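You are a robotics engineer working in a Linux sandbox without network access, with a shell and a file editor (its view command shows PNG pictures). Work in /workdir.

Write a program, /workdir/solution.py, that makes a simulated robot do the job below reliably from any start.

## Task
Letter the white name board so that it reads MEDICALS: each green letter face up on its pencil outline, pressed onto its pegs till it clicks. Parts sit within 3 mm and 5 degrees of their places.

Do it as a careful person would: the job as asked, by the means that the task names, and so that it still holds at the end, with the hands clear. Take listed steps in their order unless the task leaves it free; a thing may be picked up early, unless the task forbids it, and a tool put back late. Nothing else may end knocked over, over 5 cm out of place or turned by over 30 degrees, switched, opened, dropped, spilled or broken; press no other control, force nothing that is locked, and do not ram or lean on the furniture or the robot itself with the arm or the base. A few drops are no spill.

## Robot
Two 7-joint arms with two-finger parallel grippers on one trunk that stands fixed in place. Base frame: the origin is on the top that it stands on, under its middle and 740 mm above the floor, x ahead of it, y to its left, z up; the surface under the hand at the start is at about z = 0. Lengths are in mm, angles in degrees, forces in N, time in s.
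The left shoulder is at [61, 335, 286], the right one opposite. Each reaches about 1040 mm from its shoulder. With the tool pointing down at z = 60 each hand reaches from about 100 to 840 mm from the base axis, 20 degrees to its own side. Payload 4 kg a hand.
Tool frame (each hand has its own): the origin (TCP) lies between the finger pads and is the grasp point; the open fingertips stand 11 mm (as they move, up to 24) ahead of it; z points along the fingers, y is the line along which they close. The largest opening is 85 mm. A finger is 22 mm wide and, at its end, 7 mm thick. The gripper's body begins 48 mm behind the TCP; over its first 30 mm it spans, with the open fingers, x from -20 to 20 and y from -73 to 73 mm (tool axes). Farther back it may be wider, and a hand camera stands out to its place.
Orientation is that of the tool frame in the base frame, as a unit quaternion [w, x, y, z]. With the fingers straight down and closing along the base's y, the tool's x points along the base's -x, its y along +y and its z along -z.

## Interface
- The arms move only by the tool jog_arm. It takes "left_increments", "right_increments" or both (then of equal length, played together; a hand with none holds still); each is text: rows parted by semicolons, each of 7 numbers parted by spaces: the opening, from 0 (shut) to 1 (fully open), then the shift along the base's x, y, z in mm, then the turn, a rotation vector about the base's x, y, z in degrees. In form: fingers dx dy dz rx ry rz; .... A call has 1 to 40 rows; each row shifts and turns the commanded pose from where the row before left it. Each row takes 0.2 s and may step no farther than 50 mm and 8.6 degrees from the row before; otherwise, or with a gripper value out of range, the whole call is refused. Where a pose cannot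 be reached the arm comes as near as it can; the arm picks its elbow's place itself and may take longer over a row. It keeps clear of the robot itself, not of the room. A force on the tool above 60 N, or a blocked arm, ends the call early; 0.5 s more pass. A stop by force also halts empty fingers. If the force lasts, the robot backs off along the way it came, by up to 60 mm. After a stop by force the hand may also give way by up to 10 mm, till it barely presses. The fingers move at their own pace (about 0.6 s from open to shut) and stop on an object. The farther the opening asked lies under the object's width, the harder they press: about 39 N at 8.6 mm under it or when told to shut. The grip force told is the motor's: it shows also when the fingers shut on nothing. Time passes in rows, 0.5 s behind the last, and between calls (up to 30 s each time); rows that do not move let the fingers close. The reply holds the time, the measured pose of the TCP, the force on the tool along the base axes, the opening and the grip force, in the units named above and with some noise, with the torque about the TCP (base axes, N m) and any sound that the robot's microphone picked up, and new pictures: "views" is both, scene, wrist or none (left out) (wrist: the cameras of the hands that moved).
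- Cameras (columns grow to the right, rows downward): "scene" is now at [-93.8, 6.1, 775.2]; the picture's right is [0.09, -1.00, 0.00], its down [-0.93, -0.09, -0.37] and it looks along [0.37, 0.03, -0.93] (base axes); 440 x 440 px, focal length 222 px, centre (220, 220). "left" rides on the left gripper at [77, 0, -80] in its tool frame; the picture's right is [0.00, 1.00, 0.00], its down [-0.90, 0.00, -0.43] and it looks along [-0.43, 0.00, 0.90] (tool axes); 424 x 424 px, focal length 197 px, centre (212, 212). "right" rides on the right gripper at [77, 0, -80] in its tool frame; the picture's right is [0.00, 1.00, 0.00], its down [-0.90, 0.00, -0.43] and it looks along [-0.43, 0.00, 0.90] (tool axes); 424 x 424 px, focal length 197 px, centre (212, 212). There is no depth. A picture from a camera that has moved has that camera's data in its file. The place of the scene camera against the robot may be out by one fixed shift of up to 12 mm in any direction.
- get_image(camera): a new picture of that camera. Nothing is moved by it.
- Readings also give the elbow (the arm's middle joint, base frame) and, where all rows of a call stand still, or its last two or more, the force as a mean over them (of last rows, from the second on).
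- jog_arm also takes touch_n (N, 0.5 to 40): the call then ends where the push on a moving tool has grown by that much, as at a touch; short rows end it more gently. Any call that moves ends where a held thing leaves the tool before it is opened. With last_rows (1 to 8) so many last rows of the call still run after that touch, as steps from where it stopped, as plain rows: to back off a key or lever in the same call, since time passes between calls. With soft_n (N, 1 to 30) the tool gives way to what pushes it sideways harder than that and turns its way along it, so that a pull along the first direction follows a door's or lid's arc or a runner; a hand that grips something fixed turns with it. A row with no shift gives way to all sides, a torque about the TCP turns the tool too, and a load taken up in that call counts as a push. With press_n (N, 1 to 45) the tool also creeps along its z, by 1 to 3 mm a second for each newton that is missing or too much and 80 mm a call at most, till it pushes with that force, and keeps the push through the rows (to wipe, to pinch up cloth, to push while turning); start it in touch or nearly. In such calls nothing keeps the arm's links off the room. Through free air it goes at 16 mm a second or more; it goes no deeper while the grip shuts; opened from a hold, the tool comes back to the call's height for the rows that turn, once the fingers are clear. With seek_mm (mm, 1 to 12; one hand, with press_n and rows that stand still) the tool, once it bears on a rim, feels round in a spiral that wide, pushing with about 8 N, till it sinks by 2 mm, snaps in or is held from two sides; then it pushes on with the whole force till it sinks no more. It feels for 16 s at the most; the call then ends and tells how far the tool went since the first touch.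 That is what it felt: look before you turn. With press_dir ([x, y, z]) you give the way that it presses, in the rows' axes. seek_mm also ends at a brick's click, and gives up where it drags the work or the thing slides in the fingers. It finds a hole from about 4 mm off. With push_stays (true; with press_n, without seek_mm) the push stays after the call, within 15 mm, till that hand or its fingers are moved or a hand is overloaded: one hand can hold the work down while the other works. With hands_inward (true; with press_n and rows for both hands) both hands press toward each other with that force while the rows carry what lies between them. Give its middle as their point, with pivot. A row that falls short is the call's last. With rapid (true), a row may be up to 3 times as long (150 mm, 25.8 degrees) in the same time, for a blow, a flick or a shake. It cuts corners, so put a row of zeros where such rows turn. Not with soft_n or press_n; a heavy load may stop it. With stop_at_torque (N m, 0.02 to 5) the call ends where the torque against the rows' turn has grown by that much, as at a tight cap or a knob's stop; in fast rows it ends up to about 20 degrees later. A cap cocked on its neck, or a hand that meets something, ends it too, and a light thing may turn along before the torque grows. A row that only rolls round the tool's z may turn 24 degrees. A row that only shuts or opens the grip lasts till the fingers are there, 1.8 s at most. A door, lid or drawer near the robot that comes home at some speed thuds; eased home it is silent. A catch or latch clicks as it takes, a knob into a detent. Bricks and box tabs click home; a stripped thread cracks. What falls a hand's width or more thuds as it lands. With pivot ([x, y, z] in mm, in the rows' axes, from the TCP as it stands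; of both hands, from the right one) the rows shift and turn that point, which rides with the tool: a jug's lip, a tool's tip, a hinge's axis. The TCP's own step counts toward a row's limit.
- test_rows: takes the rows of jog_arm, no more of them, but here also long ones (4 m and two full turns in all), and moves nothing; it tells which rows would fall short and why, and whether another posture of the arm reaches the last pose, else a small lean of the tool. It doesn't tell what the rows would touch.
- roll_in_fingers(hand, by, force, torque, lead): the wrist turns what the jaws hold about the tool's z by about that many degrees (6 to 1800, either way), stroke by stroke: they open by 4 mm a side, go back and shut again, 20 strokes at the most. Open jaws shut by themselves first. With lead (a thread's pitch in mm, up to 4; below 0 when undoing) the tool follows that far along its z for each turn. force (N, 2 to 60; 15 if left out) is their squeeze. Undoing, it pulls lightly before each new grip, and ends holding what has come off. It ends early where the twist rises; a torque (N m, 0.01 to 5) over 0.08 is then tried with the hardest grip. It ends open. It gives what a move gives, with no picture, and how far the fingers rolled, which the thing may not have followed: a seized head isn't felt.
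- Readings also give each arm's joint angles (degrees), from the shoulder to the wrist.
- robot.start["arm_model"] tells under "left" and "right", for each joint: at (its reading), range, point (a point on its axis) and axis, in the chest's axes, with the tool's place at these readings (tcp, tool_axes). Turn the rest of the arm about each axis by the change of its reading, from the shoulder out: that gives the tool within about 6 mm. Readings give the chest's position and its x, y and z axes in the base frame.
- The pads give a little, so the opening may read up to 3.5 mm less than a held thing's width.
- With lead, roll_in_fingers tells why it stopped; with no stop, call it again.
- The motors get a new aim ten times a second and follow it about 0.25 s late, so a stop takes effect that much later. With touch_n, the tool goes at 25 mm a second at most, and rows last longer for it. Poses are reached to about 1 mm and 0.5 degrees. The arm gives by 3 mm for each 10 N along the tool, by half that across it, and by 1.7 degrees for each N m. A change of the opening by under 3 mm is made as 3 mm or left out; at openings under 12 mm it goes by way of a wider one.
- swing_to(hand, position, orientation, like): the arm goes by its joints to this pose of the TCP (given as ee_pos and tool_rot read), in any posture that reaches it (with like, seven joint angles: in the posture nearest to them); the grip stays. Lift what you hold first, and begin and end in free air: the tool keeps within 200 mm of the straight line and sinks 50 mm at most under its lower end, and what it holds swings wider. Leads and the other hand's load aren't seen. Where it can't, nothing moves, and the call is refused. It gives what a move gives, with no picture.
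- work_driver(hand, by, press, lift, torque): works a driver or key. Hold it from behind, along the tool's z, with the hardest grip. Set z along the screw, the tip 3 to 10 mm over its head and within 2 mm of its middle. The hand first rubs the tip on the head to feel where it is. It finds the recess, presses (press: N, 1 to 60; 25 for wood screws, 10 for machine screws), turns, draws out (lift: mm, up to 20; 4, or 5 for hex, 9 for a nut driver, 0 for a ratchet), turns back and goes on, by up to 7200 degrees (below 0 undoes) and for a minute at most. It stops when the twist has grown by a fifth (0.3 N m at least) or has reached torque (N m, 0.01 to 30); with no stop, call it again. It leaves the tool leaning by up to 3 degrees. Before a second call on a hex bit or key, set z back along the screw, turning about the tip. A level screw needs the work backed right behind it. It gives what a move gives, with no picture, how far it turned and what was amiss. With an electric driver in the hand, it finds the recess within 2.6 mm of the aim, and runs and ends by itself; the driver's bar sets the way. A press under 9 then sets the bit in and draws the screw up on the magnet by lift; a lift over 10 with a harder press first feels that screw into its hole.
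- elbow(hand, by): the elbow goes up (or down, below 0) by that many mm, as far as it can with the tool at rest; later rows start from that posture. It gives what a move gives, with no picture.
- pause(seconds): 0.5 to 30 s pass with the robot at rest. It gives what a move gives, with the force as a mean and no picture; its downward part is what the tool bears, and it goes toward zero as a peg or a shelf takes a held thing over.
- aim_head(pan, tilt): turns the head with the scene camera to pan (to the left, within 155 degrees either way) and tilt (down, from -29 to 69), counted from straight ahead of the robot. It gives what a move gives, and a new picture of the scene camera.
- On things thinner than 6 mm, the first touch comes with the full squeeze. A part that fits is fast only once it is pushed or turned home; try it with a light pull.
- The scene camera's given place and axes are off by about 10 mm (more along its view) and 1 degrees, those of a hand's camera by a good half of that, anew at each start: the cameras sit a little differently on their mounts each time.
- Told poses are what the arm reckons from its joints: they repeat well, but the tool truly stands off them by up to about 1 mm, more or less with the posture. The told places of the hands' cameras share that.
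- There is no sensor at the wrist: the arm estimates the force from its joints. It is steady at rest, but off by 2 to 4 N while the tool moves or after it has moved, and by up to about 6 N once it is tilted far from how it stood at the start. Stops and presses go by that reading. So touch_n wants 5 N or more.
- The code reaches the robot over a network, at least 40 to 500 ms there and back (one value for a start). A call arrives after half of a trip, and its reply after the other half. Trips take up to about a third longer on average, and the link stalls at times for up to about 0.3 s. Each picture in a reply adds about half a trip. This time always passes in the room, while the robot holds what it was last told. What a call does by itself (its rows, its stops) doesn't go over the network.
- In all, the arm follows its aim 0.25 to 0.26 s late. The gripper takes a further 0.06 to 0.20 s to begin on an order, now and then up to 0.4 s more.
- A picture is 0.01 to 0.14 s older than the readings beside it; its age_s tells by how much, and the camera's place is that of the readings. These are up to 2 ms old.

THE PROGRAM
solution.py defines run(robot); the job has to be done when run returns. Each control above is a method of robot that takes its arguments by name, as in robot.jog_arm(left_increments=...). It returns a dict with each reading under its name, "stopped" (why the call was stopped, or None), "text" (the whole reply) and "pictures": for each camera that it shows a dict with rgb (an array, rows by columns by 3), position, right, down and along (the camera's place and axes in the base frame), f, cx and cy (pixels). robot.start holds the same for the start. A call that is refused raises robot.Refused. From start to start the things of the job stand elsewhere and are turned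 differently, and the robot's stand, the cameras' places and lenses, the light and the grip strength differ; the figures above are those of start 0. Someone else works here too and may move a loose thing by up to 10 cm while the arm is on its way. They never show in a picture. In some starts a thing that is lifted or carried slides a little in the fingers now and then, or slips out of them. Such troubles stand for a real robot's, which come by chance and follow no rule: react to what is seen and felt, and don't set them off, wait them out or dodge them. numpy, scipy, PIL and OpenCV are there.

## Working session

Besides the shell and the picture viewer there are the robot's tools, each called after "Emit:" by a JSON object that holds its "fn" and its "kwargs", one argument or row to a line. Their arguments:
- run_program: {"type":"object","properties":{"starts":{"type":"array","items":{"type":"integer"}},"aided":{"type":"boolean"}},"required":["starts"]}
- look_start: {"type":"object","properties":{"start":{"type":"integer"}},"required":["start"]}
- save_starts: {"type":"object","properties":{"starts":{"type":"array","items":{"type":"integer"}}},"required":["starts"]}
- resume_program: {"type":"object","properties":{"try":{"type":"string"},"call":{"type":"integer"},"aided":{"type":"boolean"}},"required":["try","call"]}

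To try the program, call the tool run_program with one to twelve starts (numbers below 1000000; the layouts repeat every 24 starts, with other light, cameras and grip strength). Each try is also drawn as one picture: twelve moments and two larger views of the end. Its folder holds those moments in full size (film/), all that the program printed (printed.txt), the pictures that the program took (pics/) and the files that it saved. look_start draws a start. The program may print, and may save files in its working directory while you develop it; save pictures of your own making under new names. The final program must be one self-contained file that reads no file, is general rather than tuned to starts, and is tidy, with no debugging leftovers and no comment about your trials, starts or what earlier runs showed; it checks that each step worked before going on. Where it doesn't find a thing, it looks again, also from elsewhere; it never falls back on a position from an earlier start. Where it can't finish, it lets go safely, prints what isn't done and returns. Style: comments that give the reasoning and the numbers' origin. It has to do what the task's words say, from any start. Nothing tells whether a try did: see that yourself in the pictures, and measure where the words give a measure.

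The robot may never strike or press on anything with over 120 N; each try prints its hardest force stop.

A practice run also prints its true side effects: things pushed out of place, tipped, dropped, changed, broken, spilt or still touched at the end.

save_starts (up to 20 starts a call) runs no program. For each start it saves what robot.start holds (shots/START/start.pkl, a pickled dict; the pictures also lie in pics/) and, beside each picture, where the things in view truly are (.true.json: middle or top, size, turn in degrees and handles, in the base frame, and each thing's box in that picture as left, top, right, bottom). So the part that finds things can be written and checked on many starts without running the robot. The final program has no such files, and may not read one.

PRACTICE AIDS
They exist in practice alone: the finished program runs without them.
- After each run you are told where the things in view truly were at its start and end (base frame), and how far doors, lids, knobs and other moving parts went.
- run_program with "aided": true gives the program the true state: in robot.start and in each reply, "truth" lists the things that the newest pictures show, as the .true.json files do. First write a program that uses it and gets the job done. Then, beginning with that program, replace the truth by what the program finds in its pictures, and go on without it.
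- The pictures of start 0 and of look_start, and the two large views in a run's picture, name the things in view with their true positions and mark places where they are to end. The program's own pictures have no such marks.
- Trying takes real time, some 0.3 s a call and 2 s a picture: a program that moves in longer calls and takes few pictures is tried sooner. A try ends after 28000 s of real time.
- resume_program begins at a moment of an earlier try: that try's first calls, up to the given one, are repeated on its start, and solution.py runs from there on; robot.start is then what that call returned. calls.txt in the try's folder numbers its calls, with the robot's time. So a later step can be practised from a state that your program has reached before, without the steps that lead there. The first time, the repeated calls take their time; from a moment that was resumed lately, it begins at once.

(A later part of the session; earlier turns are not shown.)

View /workdir/dev/v.png

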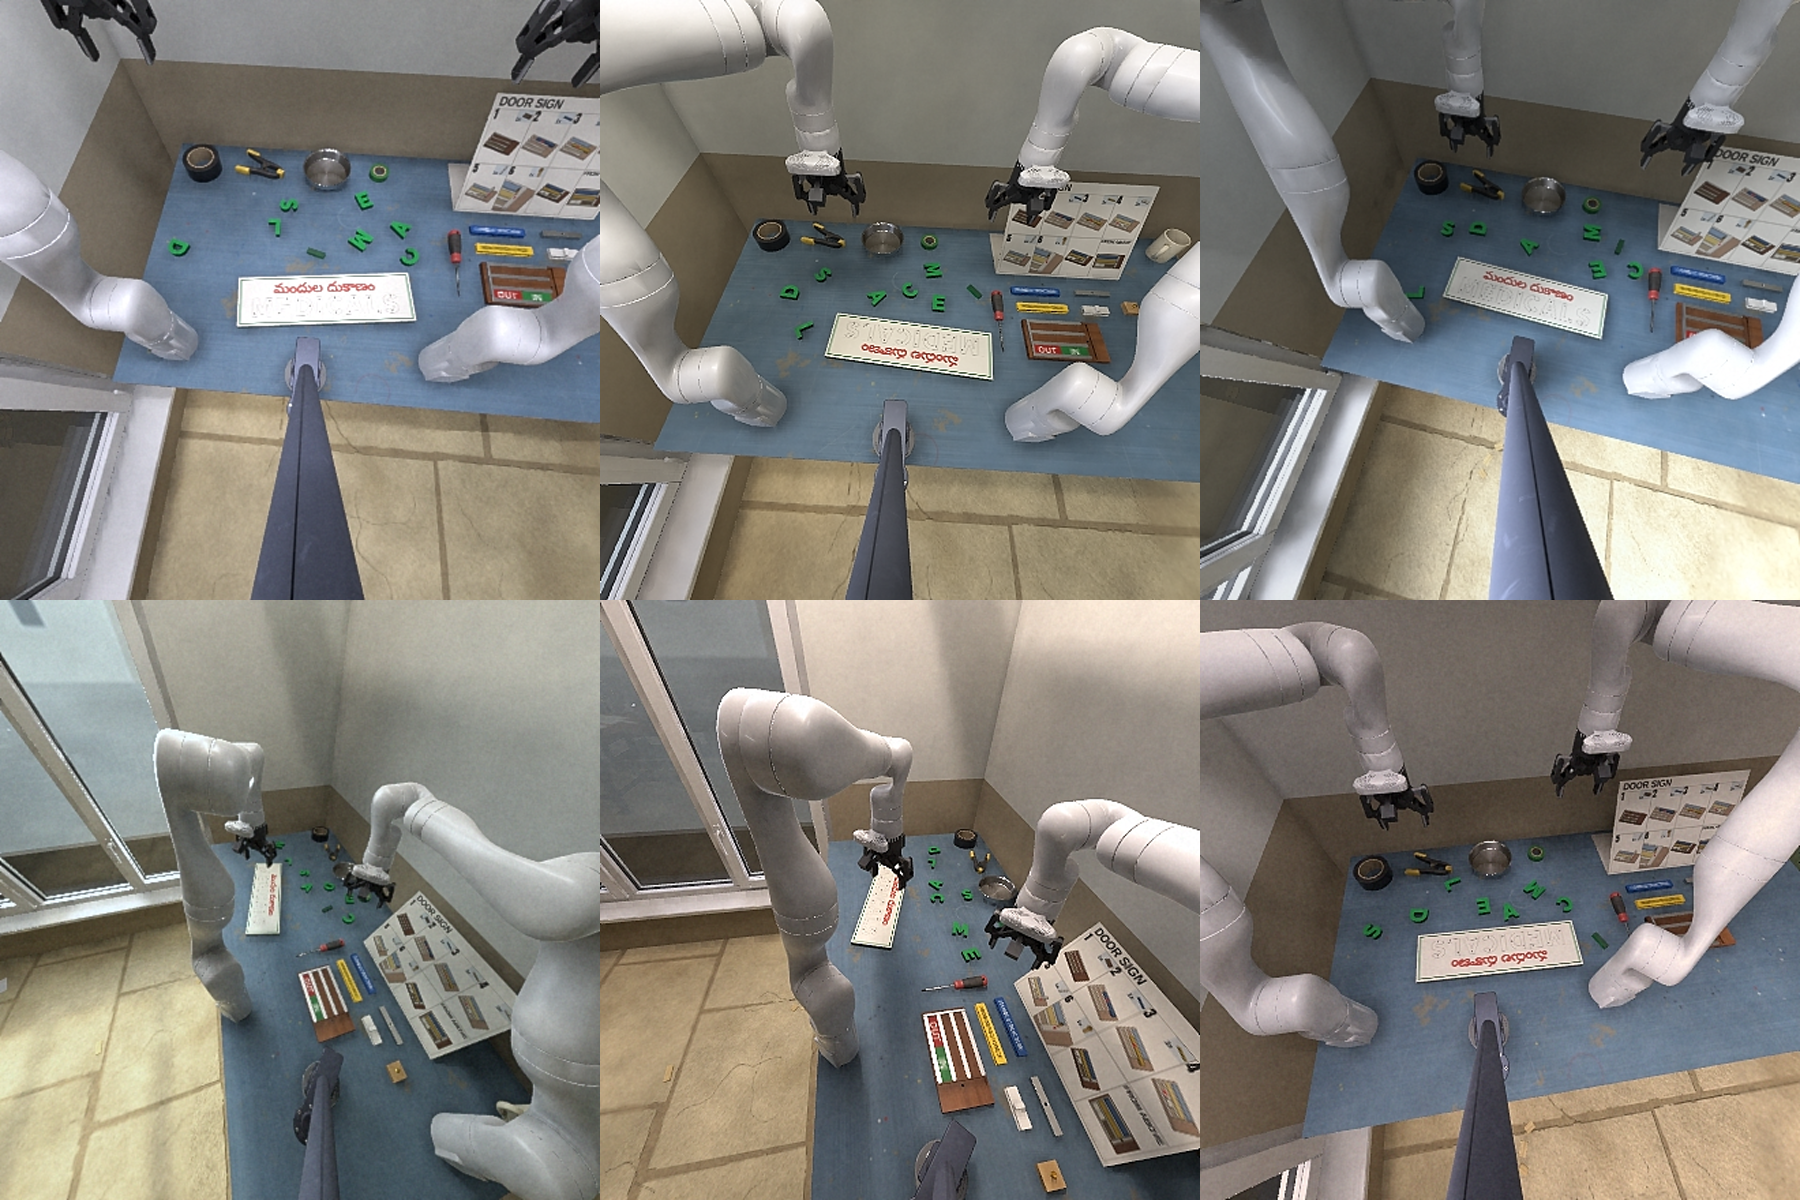

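```bash
cd /workdir; python3 - <<'E'
import pickle,cv2,numpy as np
L=pickle.load(open('runs/004_start0/log.pkl','rb'))
ims=[]
for i in (8,13,14,2,9,10):
    im=L[i]['pic']['rgb'][:,:,::-1]
    ims.append(cv2.resize(im,(600,600),interpolation=cv2.INTER_CUBIC))
cv2.imwrite('dev/v.png',np.vstack([np.hstack(ims[:3]),np.hstack(ims[3:])]))
print([t for t in L[8]['rd']['truth'] if t['name']=='letter i'])
for i in (8,13,14): print(L[i]['pic']['position'],L[i]['pic']['along'])
import json,glob
for s in range(24):
    p=pickle.load(open(f'shots/{s}/start.pkl','rb'))
    out=[]
    for h in ('left','right'):
        c=p['pictures'][h]; q=p[h+'_tool_rot']
        from scipy.spatial.transform import Rotation as Rot
        R=Rot.from_quat([q[1],q[2],q[3],q[0]]).as_matrix()
        out.append((np.round(R.T@(np.array(c['position'])-p[h+'_ee_pos']),1),np.round(R.T@c['along'],3),c['f'],np.round(p[h+'_ee_pos'])))
    print(s,*out[0],*out[1],p['head pan, tilt'])
E
```

```text
[{'name': 'letter i', 'centre': [349.0, -5.0, 7.0], 'size': [13.0, 54.0, 16.0], 'yaw': 163.0, 'tilt': 90, 'foot_top_z': [0.0, 13.0]}]
[291.6  -5.3 150.1] [ 4.312e-01 -8.000e-04 -9.022e-01]
[275.7  16.9 120.1] [ 0.4122 -0.1288 -0.902 ]
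[327.1 -79.3 120.1] [ 0.1235  0.4143 -0.9017]
0 [ 77.    0.5 -80.1] [-0.43  -0.001  0.903] 196.7 [536.  91. 303.] [ 77.2  -0.3 -80.5] [-0.43  -0.     0.903] 196.7 [ 442. -316.  252.] [5.3, 68.3]
1 [ 76.7   0.7 -80. ] [-0.432  0.     0.902] 196.7 [479. 342. 257.] [ 77.   -0.2 -80.7] [-0.432  0.     0.902] 196.7 [ 439. -137.  262.] [2.3, 62.6]
2 [ 77.4   0.2 -80. ] [-0.429  0.001  0.903] 196.7 [431. 163. 339.] [ 76.8  -0.1 -81.1] [-0.429  0.     0.903] 196.7 [ 479. -258.  303.] [2.6, 58.1]
3 [ 77.6  -0.2 -80. ] [-0.431  0.001  0.902] 196.7 [438. 141. 322.] [ 76.6   0.2 -80.8] [-0.431 -0.     0.902] 196.7 [ 469. -275.  340.] [-3.2, 68.8]
4 [ 76.7   0.4 -79.8] [-0.431  0.002  0.902] 196.7 [491. 234. 254.] [ 77.   -0.3 -80.8] [-0.431  0.001  0.902] 196.7 [ 492. -232.  297.] [12.0, 68.8]
5 [ 76.2  -0.2 -80. ] [-0.431  0.     0.902] 196.7 [487. 395. 240.] [ 77.1  -0.1 -80.9] [-0.43   0.001  0.903] 196.7 [375. -27. 330.] [9.5, 62.5]
6 [ 76.3   0.  -79.9] [-0.43   0.001  0.903] 196.7 [489. 236. 241.] [ 77.2  -0.2 -80.8] [-0.43   0.001  0.903] 196.7 [ 474. -267.  345.] [0.1, 63.7]
7 [ 76.8   0.5 -79.7] [-0.431  0.002  0.902] 196.7 [584.  83. 249.] [ 77.   -0.4 -81. ] [-0.431  0.001  0.903] 196.7 [ 508. -524.  260.] [2.8, 53.4]
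8 [ 78.5   0.1 -79.4] [-0.431  0.     0.902] 196.7 [424. 462. 319.] [ 76.7  -0.3 -80.8] [-0.43  -0.     0.903] 196.7 [453.  80. 290.] [28.2, 47.5]
9 [ 77.2  -0.3 -80. ] [-0.429 -0.     0.904] 196.7 [444. 313. 287.] [ 76.8   0.2 -80.7] [-0.43  -0.001  0.903] 196.7 [ 448. -102.  286.] [6.5, 63.9]
10 [ 76.6   0.5 -79.8] [-0.431  0.001  0.902] 196.7 [387. 428. 300.] [ 77.1  -0.1 -80.8] [-0.431  0.001  0.902] 196.7 [371.  66. 282.] [36.7, 43.0]
11 [ 76.8   0.5 -79.8] [-0.431  0.002  0.902] 196.7 [433. 155. 343.] [ 77.   -0.1 -80.8] [-0.43   0.002  0.903] 196.7 [ 501. -210.  248.] [13.0, 57.6]
12 [ 76.5  -0.8 -79.8] [-0.431 -0.001  0.902] 196.7 [420. 188. 312.] [ 77.    0.3 -80.8] [-0.431 -0.002  0.903] 196.7 [ 440. -137.  326.] [-1.9, 61.2]
13 [ 76.3  -0.1 -79.8] [-0.43   0.     0.903] 196.7 [491. 234. 282.] [ 77.2  -0.  -81.3] [-0.43   0.001  0.903] 196.7 [ 441. -132.  256.] [1.9, 65.3]
14 [ 77.5  -0.3 -80. ] [-0.428  0.001  0.904] 196.7 [537.  82. 300.] [ 76.7  -0.1 -81. ] [-0.428  0.001  0.904] 196.7 [ 461. -288.  309.] [-1.0, 54.6]
15 [ 76.2   0.2 -80.3] [-0.43  -0.     0.903] 196.7 [454.  74. 350.] [ 77.   -0.2 -80.8] [-0.431  0.001  0.902] 196.7 [ 355. -291.  348.] [2.4, 64.7]
16 [ 76.    0.4 -79.8] [-0.43   0.002  0.903] 196.7 [477. 323. 250.] [ 77.4  -0.3 -80.7] [-0.43  -0.     0.903] 196.7 [ 448. -102.  270.] [16.5, 54.0]
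17 [ 77.4   0.3 -80. ] [-0.43  -0.     0.903] 196.7 [478. 258. 282.] [ 76.7  -0.2 -81. ] [-0.43   0.001  0.902] 196.7 [ 432. -157.  301.] [4.3, 60.1]
18 [ 76.4  -0.5 -80.1] [-0.431  0.001  0.903] 196.7 [506. 198. 273.] [ 76.9   0.2 -80.9] [-0.43   0.002  0.903] 196.7 [ 484. -248.  305.] [14.4, 68.8]
19 [ 77.    0.4 -79.9] [-0.432  0.001  0.902] 196.7 [477. 261. 348.] [ 76.7  -0.1 -80.4] [-0.432 -0.     0.902] 196.7 [ 420. -187.  327.] [-1.7, 61.9]
20 [ 76.4  -0.6 -79.8] [-0.431  0.001  0.902] 196.7 [439. 137. 317.] [ 77.1   0.1 -80.8] [-0.431  0.     0.902] 196.7 [ 462. -286.  344.] [-8.3, 58.2]
21 [ 77.1  -0.5 -79.9] [-0.43   0.     0.903] 196.7 [389. 245. 339.] [ 77.1   0.3 -81. ] [-0.431 -0.     0.902] 196.7 [450. -92. 314.] [16.8, 67.0]
22 [ 77.4   0.6 -80. ] [-0.431  0.     0.902] 196.7 [447. 108. 249.] [ 76.7  -0.1 -80.7] [-0.431 -0.001  0.902] 196.7 [ 504. -324.  256.] [4.4, 55.8]
23 [ 76.3  -0.5 -80. ] [-0.43  -0.001  0.903] 196.7 [434. 154. 319.] [ 76.6   0.2 -80.9] [-0.429  0.     0.903] 196.7 [ 499. -216.  244.] [12.4, 50.9]
```

View /workdir/dev/v.png

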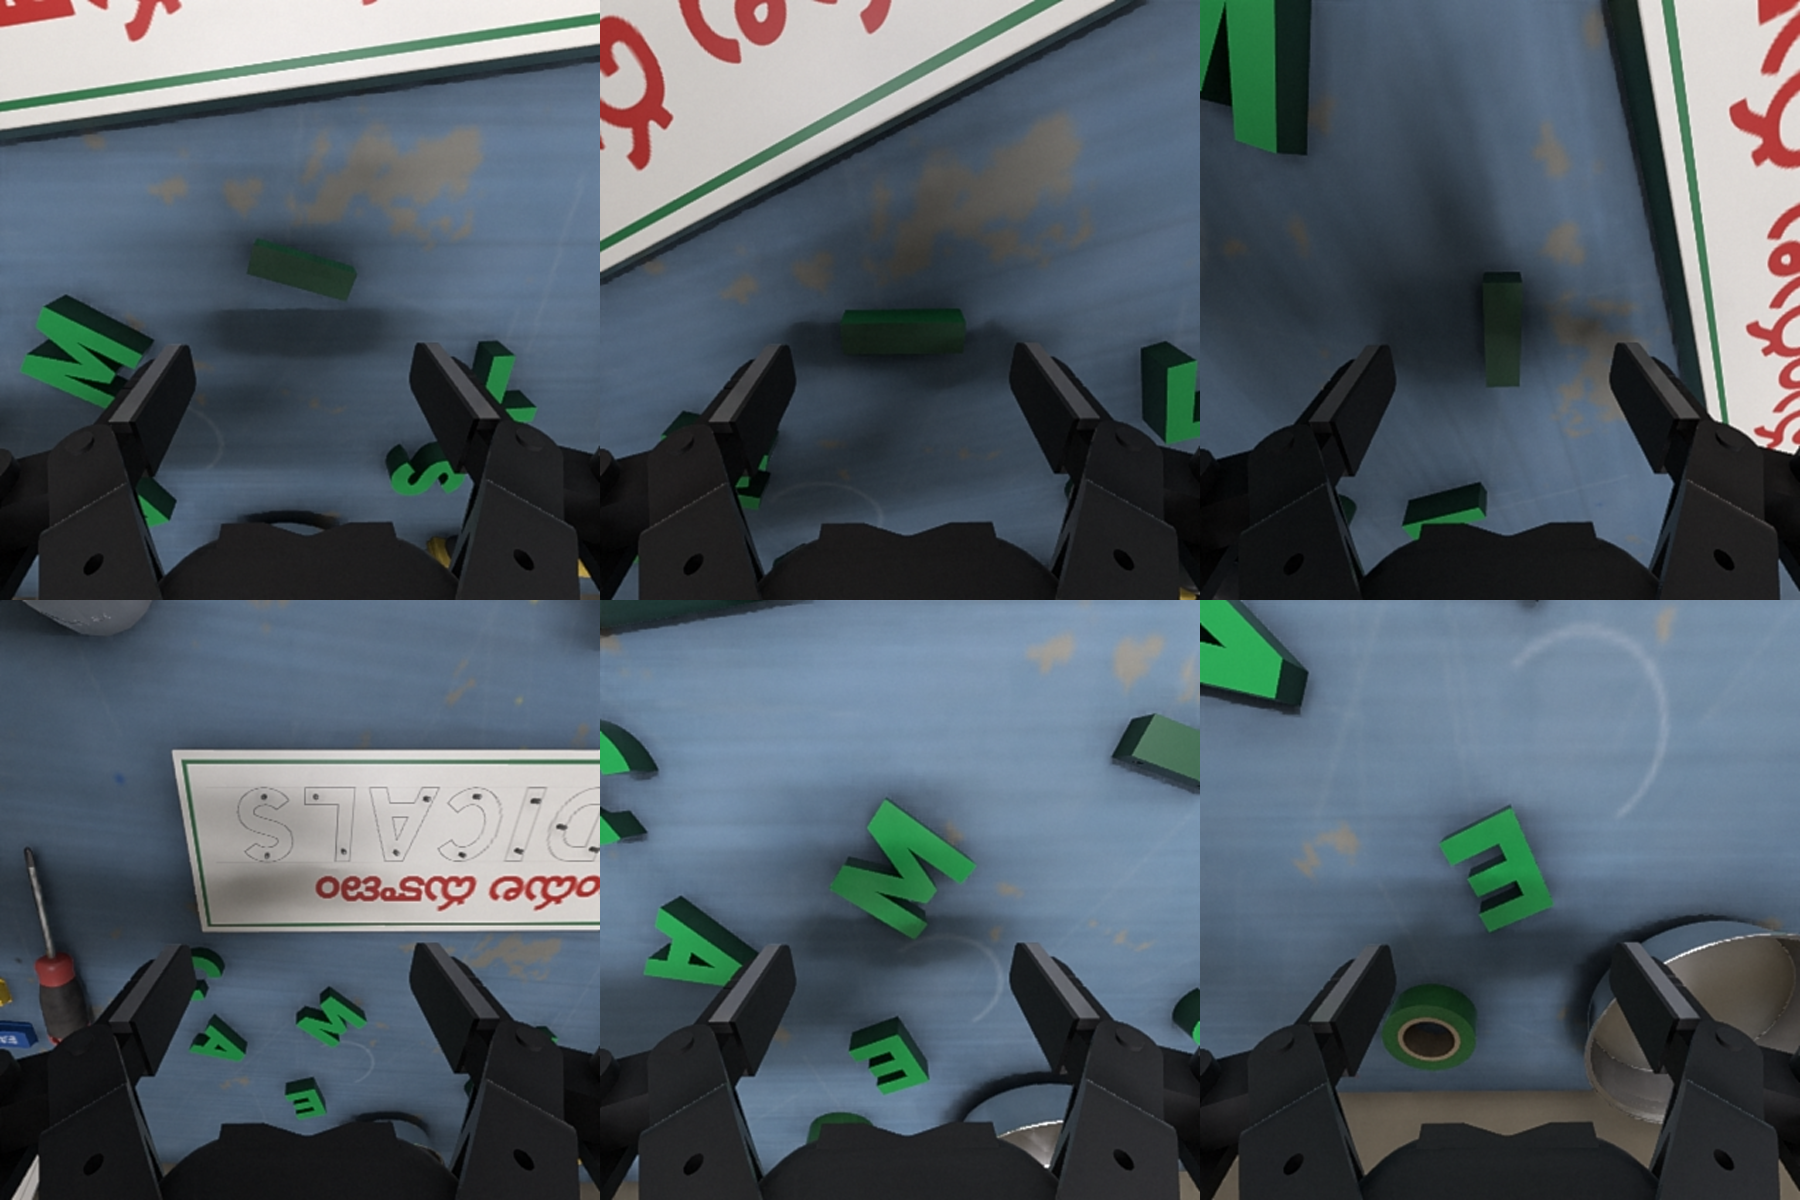

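```bash
mkdir -p /workdir/dev/src; cd /workdir/dev/src; cat > a_geometry.py <<'E'
"""Letter the name board MEDICALS.

The scene camera finds the board and whatever is green. Each hand calibrates its own camera on the
board, then reads the letters by their shape. A letter is gripped by its edges, measured in the
fingers against the board's markings in one and the same picture, lowered onto its pegs and pressed
till it clicks. A letter that lies on its side, or that no hand can take straight to its place, is
first set down on a free spot of the table.

Lengths are in mm, angles in degrees, forces in N. A pose is a 4 x 4 matrix.
"""
import itertools
from collections import namedtuple

import cv2
import numpy as np
from numpy.linalg import inv, norm
from scipy.optimize import least_squares
from scipy.spatial.transform import Rotation


# ---------------------------------------------------------------- poses

def shift(x=0.0, y=0.0, z=0.0):
    pose = np.eye(4)
    pose[:3, 3] = x, y, z
    return pose


def turn(axis, angle):
    i, j = {"x": (1, 2), "y": (2, 0), "z": (0, 1)}[axis]
    c, s = np.cos(np.radians(angle)), np.sin(np.radians(angle))
    pose = np.eye(4)
    pose[i, i], pose[i, j], pose[j, i], pose[j, j] = c, -s, s, c
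    return pose


def nudge(six):
    """The pose of a shift and a rotation vector."""
    pose = shift(*six[:3])
    pose[:3, :3] = Rotation.from_rotvec(six[3:], degrees=True).as_matrix()
    return pose


def step_between(start, end):
    """Shift and rotation vector, in base axes, that lead from one pose to another."""
    spin = Rotation.from_matrix(end[:3, :3] @ start[:3, :3].T).as_rotvec(degrees=True)
    return np.r_[end[:3, 3] - start[:3, 3], spin]


def carry(pose, points):
    return np.asarray(points, float) @ pose[:3, :3].T + pose[:3, 3]


def bearing(vector):
    return np.degrees(np.arctan2(vector[1], vector[0]))


def lean(pose):
    """Angle of a pose's z axis from the vertical."""
    return np.degrees(np.arccos(np.clip(pose[2, 2], -1, 1)))


def wrap(angle):
    return (angle + 180) % 360 - 180


def at_height(points, z):
    points = np.asarray(points, float)
    return np.concatenate([points, np.full_like(points[..., :1], z)], -1)


def grid(xs, ys, z):
    """Points of a level plane, as a picture whose rows go with y and whose columns go with x."""
    return at_height(np.stack(np.meshgrid(xs, ys), -1), z)


def pointing(heading, tilt):
    """Tool axes, fingers down, with the hand camera toward heading; tilt raises the camera's side."""
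    return turn("z", heading) @ turn("x", 180) @ turn("y", tilt)


# ---------------------------------------------------------------- the board and its letters
# The shapes are measured off the board, in rectified close-ups of its pencil outlines. A letter's
# frame has its origin in the middle of its back, x along the writing and z toward its face; the
# board's frame has the same axes, in the middle of its top.

WORD = "MEDICALS"
THICK = 16.0                 # of a letter
BOARD_TOP = 18.0             # above the table
BOARD_HALF = (235.0, 70.0)
BAND_HALF = (228.0, 63.0)    # middle line of the green border
PEG_HIGH = 7.0
PENCIL_INSET = 0.27          # the pencil line runs this far inside a letter's edge
PLACE_X = dict(zip(WORD, (-169, -111, -58, -16.5, 23.5, 77, 129, 175)))
PLACE_Y = -20.0


def mirrored(half, factor):
    return half + [(x * factor[0], y * factor[1]) for x, y in reversed(half)]


S_HALF = [(17.27, 18.6), (12.9, 22.95), (6.6, 25.9), (-0.5, 26.95), (-7.8, 25.65), (-14.1, 22.1),
          (-18.25, 17.05), (-19.85, 10.95), (-18.4, 3.9), (-14, -0.8), (-7.85, -3.7), (0.1, -5.95),
          (5.6, -7.6), (8.2, -9.2), (8.1, -12.15), (4.65, -14.7), (-0.45, -15.6), (-4.7, -14.6),
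          (-8.2, -12.26)]

# Outer rings run anticlockwise and holes clockwise, so the letter is always on the left.
OUTLINES = {
    "M": [mirrored([(0, -18.5), (4.15, -18.5), (14.3, 8.9), (14.4, -26.7), (25.6, -26.7),
                    (25.6, 26.7), (11.2, 26.7), (0, -3.15)], (-1, 1))],
    "E": [mirrored([(-18.7, -26.7), (18.7, -26.7), (18.7, -15.5), (-7.55, -15.5), (-7.55, -5),
                    (14.7, -5)], (1, -1))],
    "D": [mirrored([(-21.65, -26.7), (-1.4, -26.7), (3.5, -25.9), (9.1, -23.7), (14.4, -19.3),
                    (18.35, -13.7), (20.7, -7.6), (21.85, 0)], (1, -1)),
          mirrored([(-10.45, 15.5), (-2.5, 15.5), (2.35, 14.55), (6.6, 11.3), (9.35, 6.6),
                    (10.7, 0)], (1, -1))],
    "I": [mirrored([(6, -26.7), (6, 26.7)], (-1, 1))],
    "C": [mirrored([(-10.2, 0), (-8.95, 6.3), (-6.25, 11.2), (-2, 14.5), (3.2, 15.6), (8.05, 13.9),
                    (12.2, 10.05), (20.85, 16.6), (17, 21.3), (10.95, 25.05), (4.6, 26.8),
                    (-2.1, 26.35), (-8.4, 23.8), (-13.35, 19.9), (-17.5, 14.7), (-20.2, 7.7),
                    (-21.35, 0)], (1, -1))],
    "A": [mirrored([(8.9, -16.65), (12.35, -26.7), (24.45, -26.7), (6.75, 26.7)], (-1, 1)),
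          [(5.6, -6.87), (-5.6, -6.87), (0, 10.2)]],
    "L": [[(-17.5, -26.7), (17.5, -26.7), (17.5, -15.5), (-6.4, -15.5), (-6.4, 26.7),
           (-17.5, 26.7)]],
    "S": [S_HALF + [(-x, -y) for x, y in S_HALF]],
}

# Points on a line or an edge that a picture can show, each with its normal. Layer names the colour
# measure; width is that of a dark line, or 0 for an edge whose colour lies behind the normal.
Marks = namedtuple("Marks", "points normals layer width")


def marks_along(rings, spacing, z, layer, width=0.0, outset=0.0):
    points, normals = [], []
    for ring in rings:
        for a, b in zip(np.array(ring, float), np.roll(ring, -1, axis=0)):
            length = norm(b - a)
            if length < 2:
                continue
            along = (b - a) / length
            normal = np.array([along[1], -along[0]])
            # Blur rounds the corners, so the points keep 1.2 mm away from them.
            count = max(1, round((length - 2.4) / spacing))
            for s in 1.2 + (length - 2.4) * (np.arange(count) + 0.5) / count:
                points.append(a + s * along + outset * normal)
                normals.append(normal)
    return Marks(at_height(points, z), at_height(normals, 0), layer, width)


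def place_of(name):
    return shift(PLACE_X[name], PLACE_Y)


def pencil_marks(names):
    rings = [np.add(ring, (PLACE_X[name], PLACE_Y)) for name in names for ring in OUTLINES[name]]
    return marks_along(rings, 3.0, 0, "light", 0.5)


FACES = {name: marks_along(OUTLINES[name], 1.5, THICK, "green", outset=PENCIL_INSET)
         for name in WORD}
BAND = marks_along([np.multiply(BAND_HALF, [(-1, -1), (1, -1), (1, 1), (-1, 1)])], 4.0, 0,
                   "light", 3.0)

E
cat > b_vision.py <<'E'

# ---------------------------------------------------------------- measuring in pictures

class View:
    """A picture with its camera. The mount corrects the camera's told pose."""

    def __init__(self, picture, mount=np.eye(4)):
        r, g, b = cv2.split(picture["rgb"].astype(np.float32))
        # Red is the channel in which the green border and the blue table are darkest.
        self.layers = {"light": r, "green": g - (r + b) / 2, "red": r - (g + b) / 2,
                       "blue": (b - r) / (b + r + 10), "grey": (r + g + b) / 3}
        axes = np.stack([picture["right"], picture["down"], picture["along"]], 1)
        self.told = shift(*picture["position"])
        self.told[:3, :3] = Rotation.from_matrix(axes).as_matrix()
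        self.mount = mount
        self.focal = picture["f"]
        self.centre = np.array([picture["cx"], picture["cy"]]) - 0.5

    @property
    def camera(self):
        return self.told @ self.mount

    def pixels(self, points):
        seen = carry(inv(self.camera), points)
        return seen[..., :2] / np.maximum(seen[..., 2:], 1.0) * self.focal + self.centre

    def sample(self, layer, points):
        """A layer's values at a 2D array of points; NaN outside the picture."""
        where = self.pixels(points).astype(np.float32)
        return cv2.remap(self.layers[layer], where[..., 0], where[..., 1], cv2.INTER_LINEAR,
                         borderValue=np.nan)

    def onto(self, point, z):
        """Where the line of sight through a point meets the level z."""
        eye = self.camera[:3, 3]
        return eye + (point - eye) * (z - eye[2]) / (point[2] - eye[2])


# Where marks were found: the marks' own points, the pixels, and the normals in the picture.
# Shown is the sum of the squared x parts of the normals of all marks that weren't hidden.
Trace = namedtuple("Trace", "points normals pixels across shown")


def trace(view, pose, marks, reach):
    """Look for each mark along its normal, up to reach mm from where the pose puts it."""
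    here = view.pixels(carry(pose, marks.points))
    tangents = np.cross(marks.normals, (0, 0, 1))
    along = view.pixels(carry(pose, marks.points + tangents)) - here
    across = along[:, ::-1] * (1, -1) / (norm(along, axis=1, keepdims=True) + 1e-9)
    pixel = max(norm(carry(inv(view.camera) @ pose, marks.points), axis=1).min(), 100) / view.focal
    pitch = pixel / 4
    # The profile is compared half a line's width plus the blur to either side of each spot.
    side = round((marks.width / 2 + (2.0 if marks.width else 1.0) * pixel) / pitch)
    count = round(reach / pitch) + side
    offsets = np.arange(-count - side, count + side + 1) * pitch
    spots = carry(pose, marks.points[:, None] + marks.normals[:, None] * offsets[:, None])
    profile = view.sample(marks.layer, spots)
    before, middle, after = profile[:, :-2 * side], profile[:, side:-side], profile[:, 2 * side:]
    offsets = offsets[side:-side]
    if marks.width:
        # A line is darker than both of its sides, which are alike; that rules out plain edges.
        white = np.maximum(before, after) + 30
        response = ((before + after) / 2 - middle) / white
        merit = response - np.abs(before - after) / white
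        least = 0.15 if marks.width > 1 else 0.025
    else:
        response = merit = before - after
        least = 5.0 if marks.layer == "green" else 15.0
    response, merit = np.nan_to_num(response), np.nan_to_num(merit)
    merit = merit * (np.abs(offsets) <= reach) * (1 - 0.4 * (offsets / reach) ** 2)
    best, rows = merit.argmax(1), np.arange(len(merit))
    near = np.abs(np.arange(len(offsets)) - best[:, None]) <= 1.5 * side
    weight = np.clip(response - 0.4 * response[rows, best, None], 0, None) * near
    offset = weight @ offsets / (weight.sum(1) + 1e-9)
    # Fingers and letters are far darker in red than the board, even in the hand's shadow.
    shown = np.isfinite(profile).all(1)
    if marks.layer != "green":
        shown &= view.sample("light", carry(pose, marks.points)[None])[0] > 30
        shown &= np.nan_to_num(view.sample("light", spots)).max(1) > 70
    found = shown & (merit[rows, best] > least)
    pixels = view.pixels(carry(pose, marks.points + marks.normals * offset[:, None]))
    return Trace(marks.points[found], marks.normals[found], pixels[found], across[found],
                 (marks.normals[shown, 0] ** 2).sum())


def misses(view, pose, traces, swell=0.0):
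    """Distances in pixels between the marks, moved outward by swell, and where they were found."""
    return np.concatenate([
        ((view.pixels(carry(pose, t.points + swell * t.normals)) - t.pixels) * t.across).sum(1)
        for t in traces])


def solve(errors, spread):
    """Parameters that make pixel errors small, given how far from 0 each is expected to be.

    Neighbouring marks err alike, so each counts as good to half a pixel only. The Cauchy loss
    lets stray marks go, and also an expectation that the picture clearly contradicts.
    """
    spread = np.array(spread, float)
    result = least_squares(lambda x: np.r_[errors(x * spread) / 0.5, x], np.zeros(len(spread)),
                           loss="cauchy", diff_step=None, max_nfev=25)
    return result.x * spread


def fit(view, pose, all_marks, spread, reaches):
    """Refine a pose on a picture, in rounds of ever shorter reach.

    Spread gives the expected error of the pose in its own axes, and that of the edges' swell (blur
    and exposure move all edges of a thing outward or inward alike). Returns the pose, and for the
    marks the share that lie right and the share and amount of those that fix the pose along x.
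    """
    found, x = pose, np.zeros(7)
    for reach in reaches:
        traces = [trace(view, found, marks, reach) for marks in all_marks]
        before = x
        x = solve(lambda x: misses(view, pose @ nudge(x[:6]), traces, x[6]), spread, before)
        found = pose @ nudge(x[:6])
    right = np.abs(misses(view, found, traces, x[6])) < 0.8
    firm = (np.concatenate([t.normals for t in traces])[right, 0] ** 2).sum()
    return Fit(found, right.sum() / sum(len(marks.points) for marks in all_marks),
               firm / (sum(t.shown for t in traces) + 1), firm)


Fit = namedtuple("Fit", "pose share share_x firm_x")
E
python3 - <<'E'
import re
s=open('/workdir/dev/src/b_vision.py').read()
s=s.replace('''def solve(errors, spread):''','''def solve(errors, spread, first):''').replace('''np.zeros(len(spread)),
                           loss="cauchy", diff_step=None, max_nfev=25)''','''first / spread,
                           loss="cauchy", max_nfev=25)''').replace('''        before = x
        x = solve(lambda x: misses(view, pose @ nudge(x[:6]), traces, x[6]), spread, before)''','''        x = solve(lambda x: misses(view, pose @ nudge(x[:6]), traces, x[6]), spread, x)''')
open('/workdir/dev/src/b_vision.py','w').write(s)
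E
cd /workdir; cat > dev/t1.py <<'E'
exec(open('dev/src/a_geometry.py').read()+open('dev/src/b_vision.py').read())
import pickle,time
np.set_printoptions(precision=2,suppress=True,linewidth=170)
for n in WORD:
    r=np.array(OUTLINES[n][0]); print(n,0.5*np.sum(r[:,0]*np.roll(r[:,1],-1)-np.roll(r[:,0],-1)*r[:,1]),len(FACES[n].points),[0.5*np.sum(np.array(r)[:,0]*np.roll(np.array(r)[:,1],-1)-np.roll(np.array(r)[:,0],-1)*np.array(r)[:,1]) for r in OUTLINES[n][1:]])
L=pickle.load(open('runs/005_start11/log.pkl','rb'))
b=shift(263,112,18)@turn('z',-91)
for l in L[:14]:
    v=View(l['pic']); t=time.time()
    f=fit(v,b,[BAND],[10,10,5,1,1,2,.01],(14,8,4))
    g=fit(v,f.pose,[BAND,pencil_marks(WORD)],[5,5,5,1,1,2,.01],(3,2))
    print(l['hand'],step_between(b,f.pose),np.array(f[1:]),step_between(f.pose,g.pose),np.array(g[1:]),round(time.time()-t,2))
E
python3 dev/t1.py
```

```text
M 1883.5699999999997 218 []
E 1405.91 165 []
D 2033.8949999999998 137 [np.float64(-560.19)]
I 640.8 80 []
C 1063.0100000000002 92 []
A 1452.5175 137 [np.float64(-95.59199999999998)]
L 860.42 109 []
S 1192.5083000000002 98 []
right [-0.76  3.72 -7.55  0.83  0.47  0.66] [ 1.    0.98 62.  ] [-0.03  0.32  0.03 -0.08  0.   -0.  ] [  0.96   0.95 355.43] 0.06
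right [-3.39  3.27 -5.    0.81  0.28  0.34] [ 0.57  0.72 23.  ] [ 0.05  0.04  0.28  0.07  0.22 -0.  ] [  0.57   0.92 193.68] 0.05
right [-3.37  2.89 -6.61  0.8   0.43  0.35] [ 0.66  0.97 31.  ] [-0.    0.13  0.24  0.03  0.08  0.02] [  0.78   0.97 277.35] 0.06
right [-3.51  3.23 -7.8   0.83  0.41  0.35] [ 0.66  0.97 31.  ] [ 0.02 -0.03  0.11  0.02  0.12 -0.  ] [  0.83   0.95 319.29] 0.05
right [-3.87  3.22 -8.54  0.83  0.44  0.37] [ 0.61  0.97 31.  ] [ 0.01 -0.06  0.1   0.04  0.1   0.01] [  0.74   0.96 298.12] 0.05
right [-3.48  3.03 -8.59  0.78  0.45  0.39] [ 0.55  0.88 28.  ] [ 0.03 -0.08  0.21 -0.    0.15  0.01] [  0.68   0.94 275.38] 0.05
right [-2.23 -0.03 -7.63 -0.26  0.03  0.65] [0.45 0.   0.  ] [ 0.37  2.    0.13  0.02  0.71 -0.  ] [  0.59   0.88 208.38] 0.06
right [-2.95 -1.45 -8.02 -0.23  0.7   0.41] [ 0.62  0.97 31.  ] [ 0.02  0.13  0.22  0.01  0.12 -0.  ] [  0.59   0.92 202.83] 0.05
right [-2.62 -0.02 -7.86 -0.25  0.03  0.65] [0.45 0.   0.  ] [ 0.37  1.88  0.23  0.01  0.74 -0.  ] [  0.52   0.93 167.95] 0.06
right [-2.9  -0.12 -7.71 -0.53  0.3   0.67] [ 0.77  0.83 15.  ] [ 0.03  0.05  0.15  0.    0.09 -0.  ] [  0.83   0.89 269.86] 0.05
right [-2.71  0.35 -8.22 -0.54  0.24  0.67] [ 0.71  0.86 12.  ] [ 0.04  0.14  0.11 -0.01  0.08  0.  ] [  0.62   0.91 175.61] 0.06
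right [-2.85  0.32 -8.02 -0.56  0.21  0.65] [ 0.7   0.91 10.  ] [ 0.02  0.12  0.1  -0.01  0.06  0.  ] [  0.62   0.89 174.72] 0.06
right [-2.39 -0.21 -7.22 -0.34  0.65  0.53] [ 0.56  0.97 31.  ] [ 0.04 -0.19  0.19  0.02  0.16 -0.01] [  0.64   0.97 253.26] 0.06
right [-0.36  3.43 -7.02  0.3   0.8   0.77] [ 0.63  0.8  16.  ] [-0.04 -0.03  0.14 -0.02  0.07 -0.01] [  0.7    0.9  258.45] 0.07
```

```bash
cd /workdir; cat > dev/dbg.py <<'E'
import cv2,numpy as np
def draw(ns,pic,view,items,crop=None,sc=3):
    """items: list of (pose, [marks], reach)"""
    im=cv2.resize(pic['rgb'][:,:,::-1],None,fx=sc,fy=sc,interpolation=cv2.INTER_CUBIC)
    im=(255*(im/255.)**.7).astype('u1')
    for pose,ms,reach in items:
        for m in ms:
            for u in view.pixels(ns['carry'](pose,m.points)):
                if np.all(np.abs(u)<2000): cv2.circle(im,tuple(((u+.5)*sc*8-4).astype(int)),8,(255,0,0),-1,cv2.LINE_AA,3)
            t=ns['trace'](view,pose,m,reach)
            e=ns['misses'](view,pose,[t])
            for u,r in zip(t.pixels,e):
                cv2.circle(im,tuple(((u+.5)*sc*8-4).astype(int)),8,(0,255,255) if abs(r)<.8 else (0,0,255),-1,cv2.LINE_AA,3)
    if crop: im=im[crop[1]*sc:crop[3]*sc,crop[0]*sc:crop[2]*sc]
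    return im
def sheet(ims,n,name='/workdir/dev/v.png'):
    ims=list(ims)
    while len(ims)%n: ims.append(ims[0]*0)
    cv2.imwrite(name,np.vstack([np.hstack(ims[i:i+n]) for i in range(0,len(ims),n)]))
E
cat > dev/t2.py <<'E'
exec(open('dev/src/a_geometry.py').read()+open('dev/src/b_vision.py').read())
import pickle,time,sys
sys.path.insert(0,'dev'); from dbg import *
np.set_printoptions(precision=2,suppress=True,linewidth=170)
L=pickle.load(open('runs/006_start0/log.pkl','rb'))
def tool(r,h='right'):
    q=r[h+'_tool_rot']; T=shift(*r[h+'_ee_pos']); T[:3,:3]=Rotation.from_quat([q[1],q[2],q[3],q[0]]).as_matrix(); return T
ims=[]
for n,i0 in (('C',8),('A',16),('M',24)):
    t=[t for t in L[i0+2]['rd']['truth'] if t['name']=='letter '+n.lower()][0]
    P=shift(t['centre'][0],t['centre'][1],0)@turn('z',t['yaw'])
    H=inv(tool(L[i0+2]['last']))@P
    for k in (2,3,4,5):
        l=L[i0+k]; v=View(l['pic']); T=tool(l['last'])
        f=fit(v,T@H,[FACES[n]],[5,5,5,2,2,5,.2],(7,4,2.5,2))
        print(l['tag'],step_between(H,inv(T)@f.pose),np.array(f[1:]))
        ims.append(draw(globals(),l['pic'],v,[(f.pose,[FACES[n]],2)],(140,180,290,320),3))
sheet(ims,4)
E
python3 dev/t2.py
```

```text
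c shut [ 8.89  1.45 -3.96  0.02 -0.05 -0.27] [ 0.89  0.97 41.23]
c lifted [ 8.56  1.7  -3.94 -0.14 -0.9  -0.07] [ 0.9   0.97 41.17]
c over [ 8.95  1.64 -4.16  0.5   0.75  0.23] [ 0.93  0.97 41.45]
c touch [ 8.99  1.76 -4.28  0.03  0.79  0.03] [ 0.91  0.97 41.17]
a shut [ 7.01  0.38 -2.32  0.5  -0.91 -0.25] [ 0.99  0.97 90.07]
a lifted [ 7.51  0.39 -2.44  0.73 -0.56 -0.16] [ 0.99  0.97 90.07]
a over [ 7.37  0.82 -2.4   0.15 -0.45 -0.47] [ 0.98  0.96 89.17]
a touch [ 7.19  0.63 -2.48  0.24 -0.56 -0.47] [ 0.99  0.97 90.07]
m shut [ 7.7   1.   -3.64  1.3  -0.34  0.72] [  0.92   0.94 168.33]
m lifted [ 7.79  1.57 -3.56  1.31 -0.62  0.61] [  0.89   0.9  161.53]
m over [ 8.02  1.14 -3.35  0.58  0.01  0.33] [  0.93   0.94 169.32]
m touch [ 7.54  1.02 -3.3   0.54 -0.19  0.36] [  0.93   0.95 170.2 ]
```

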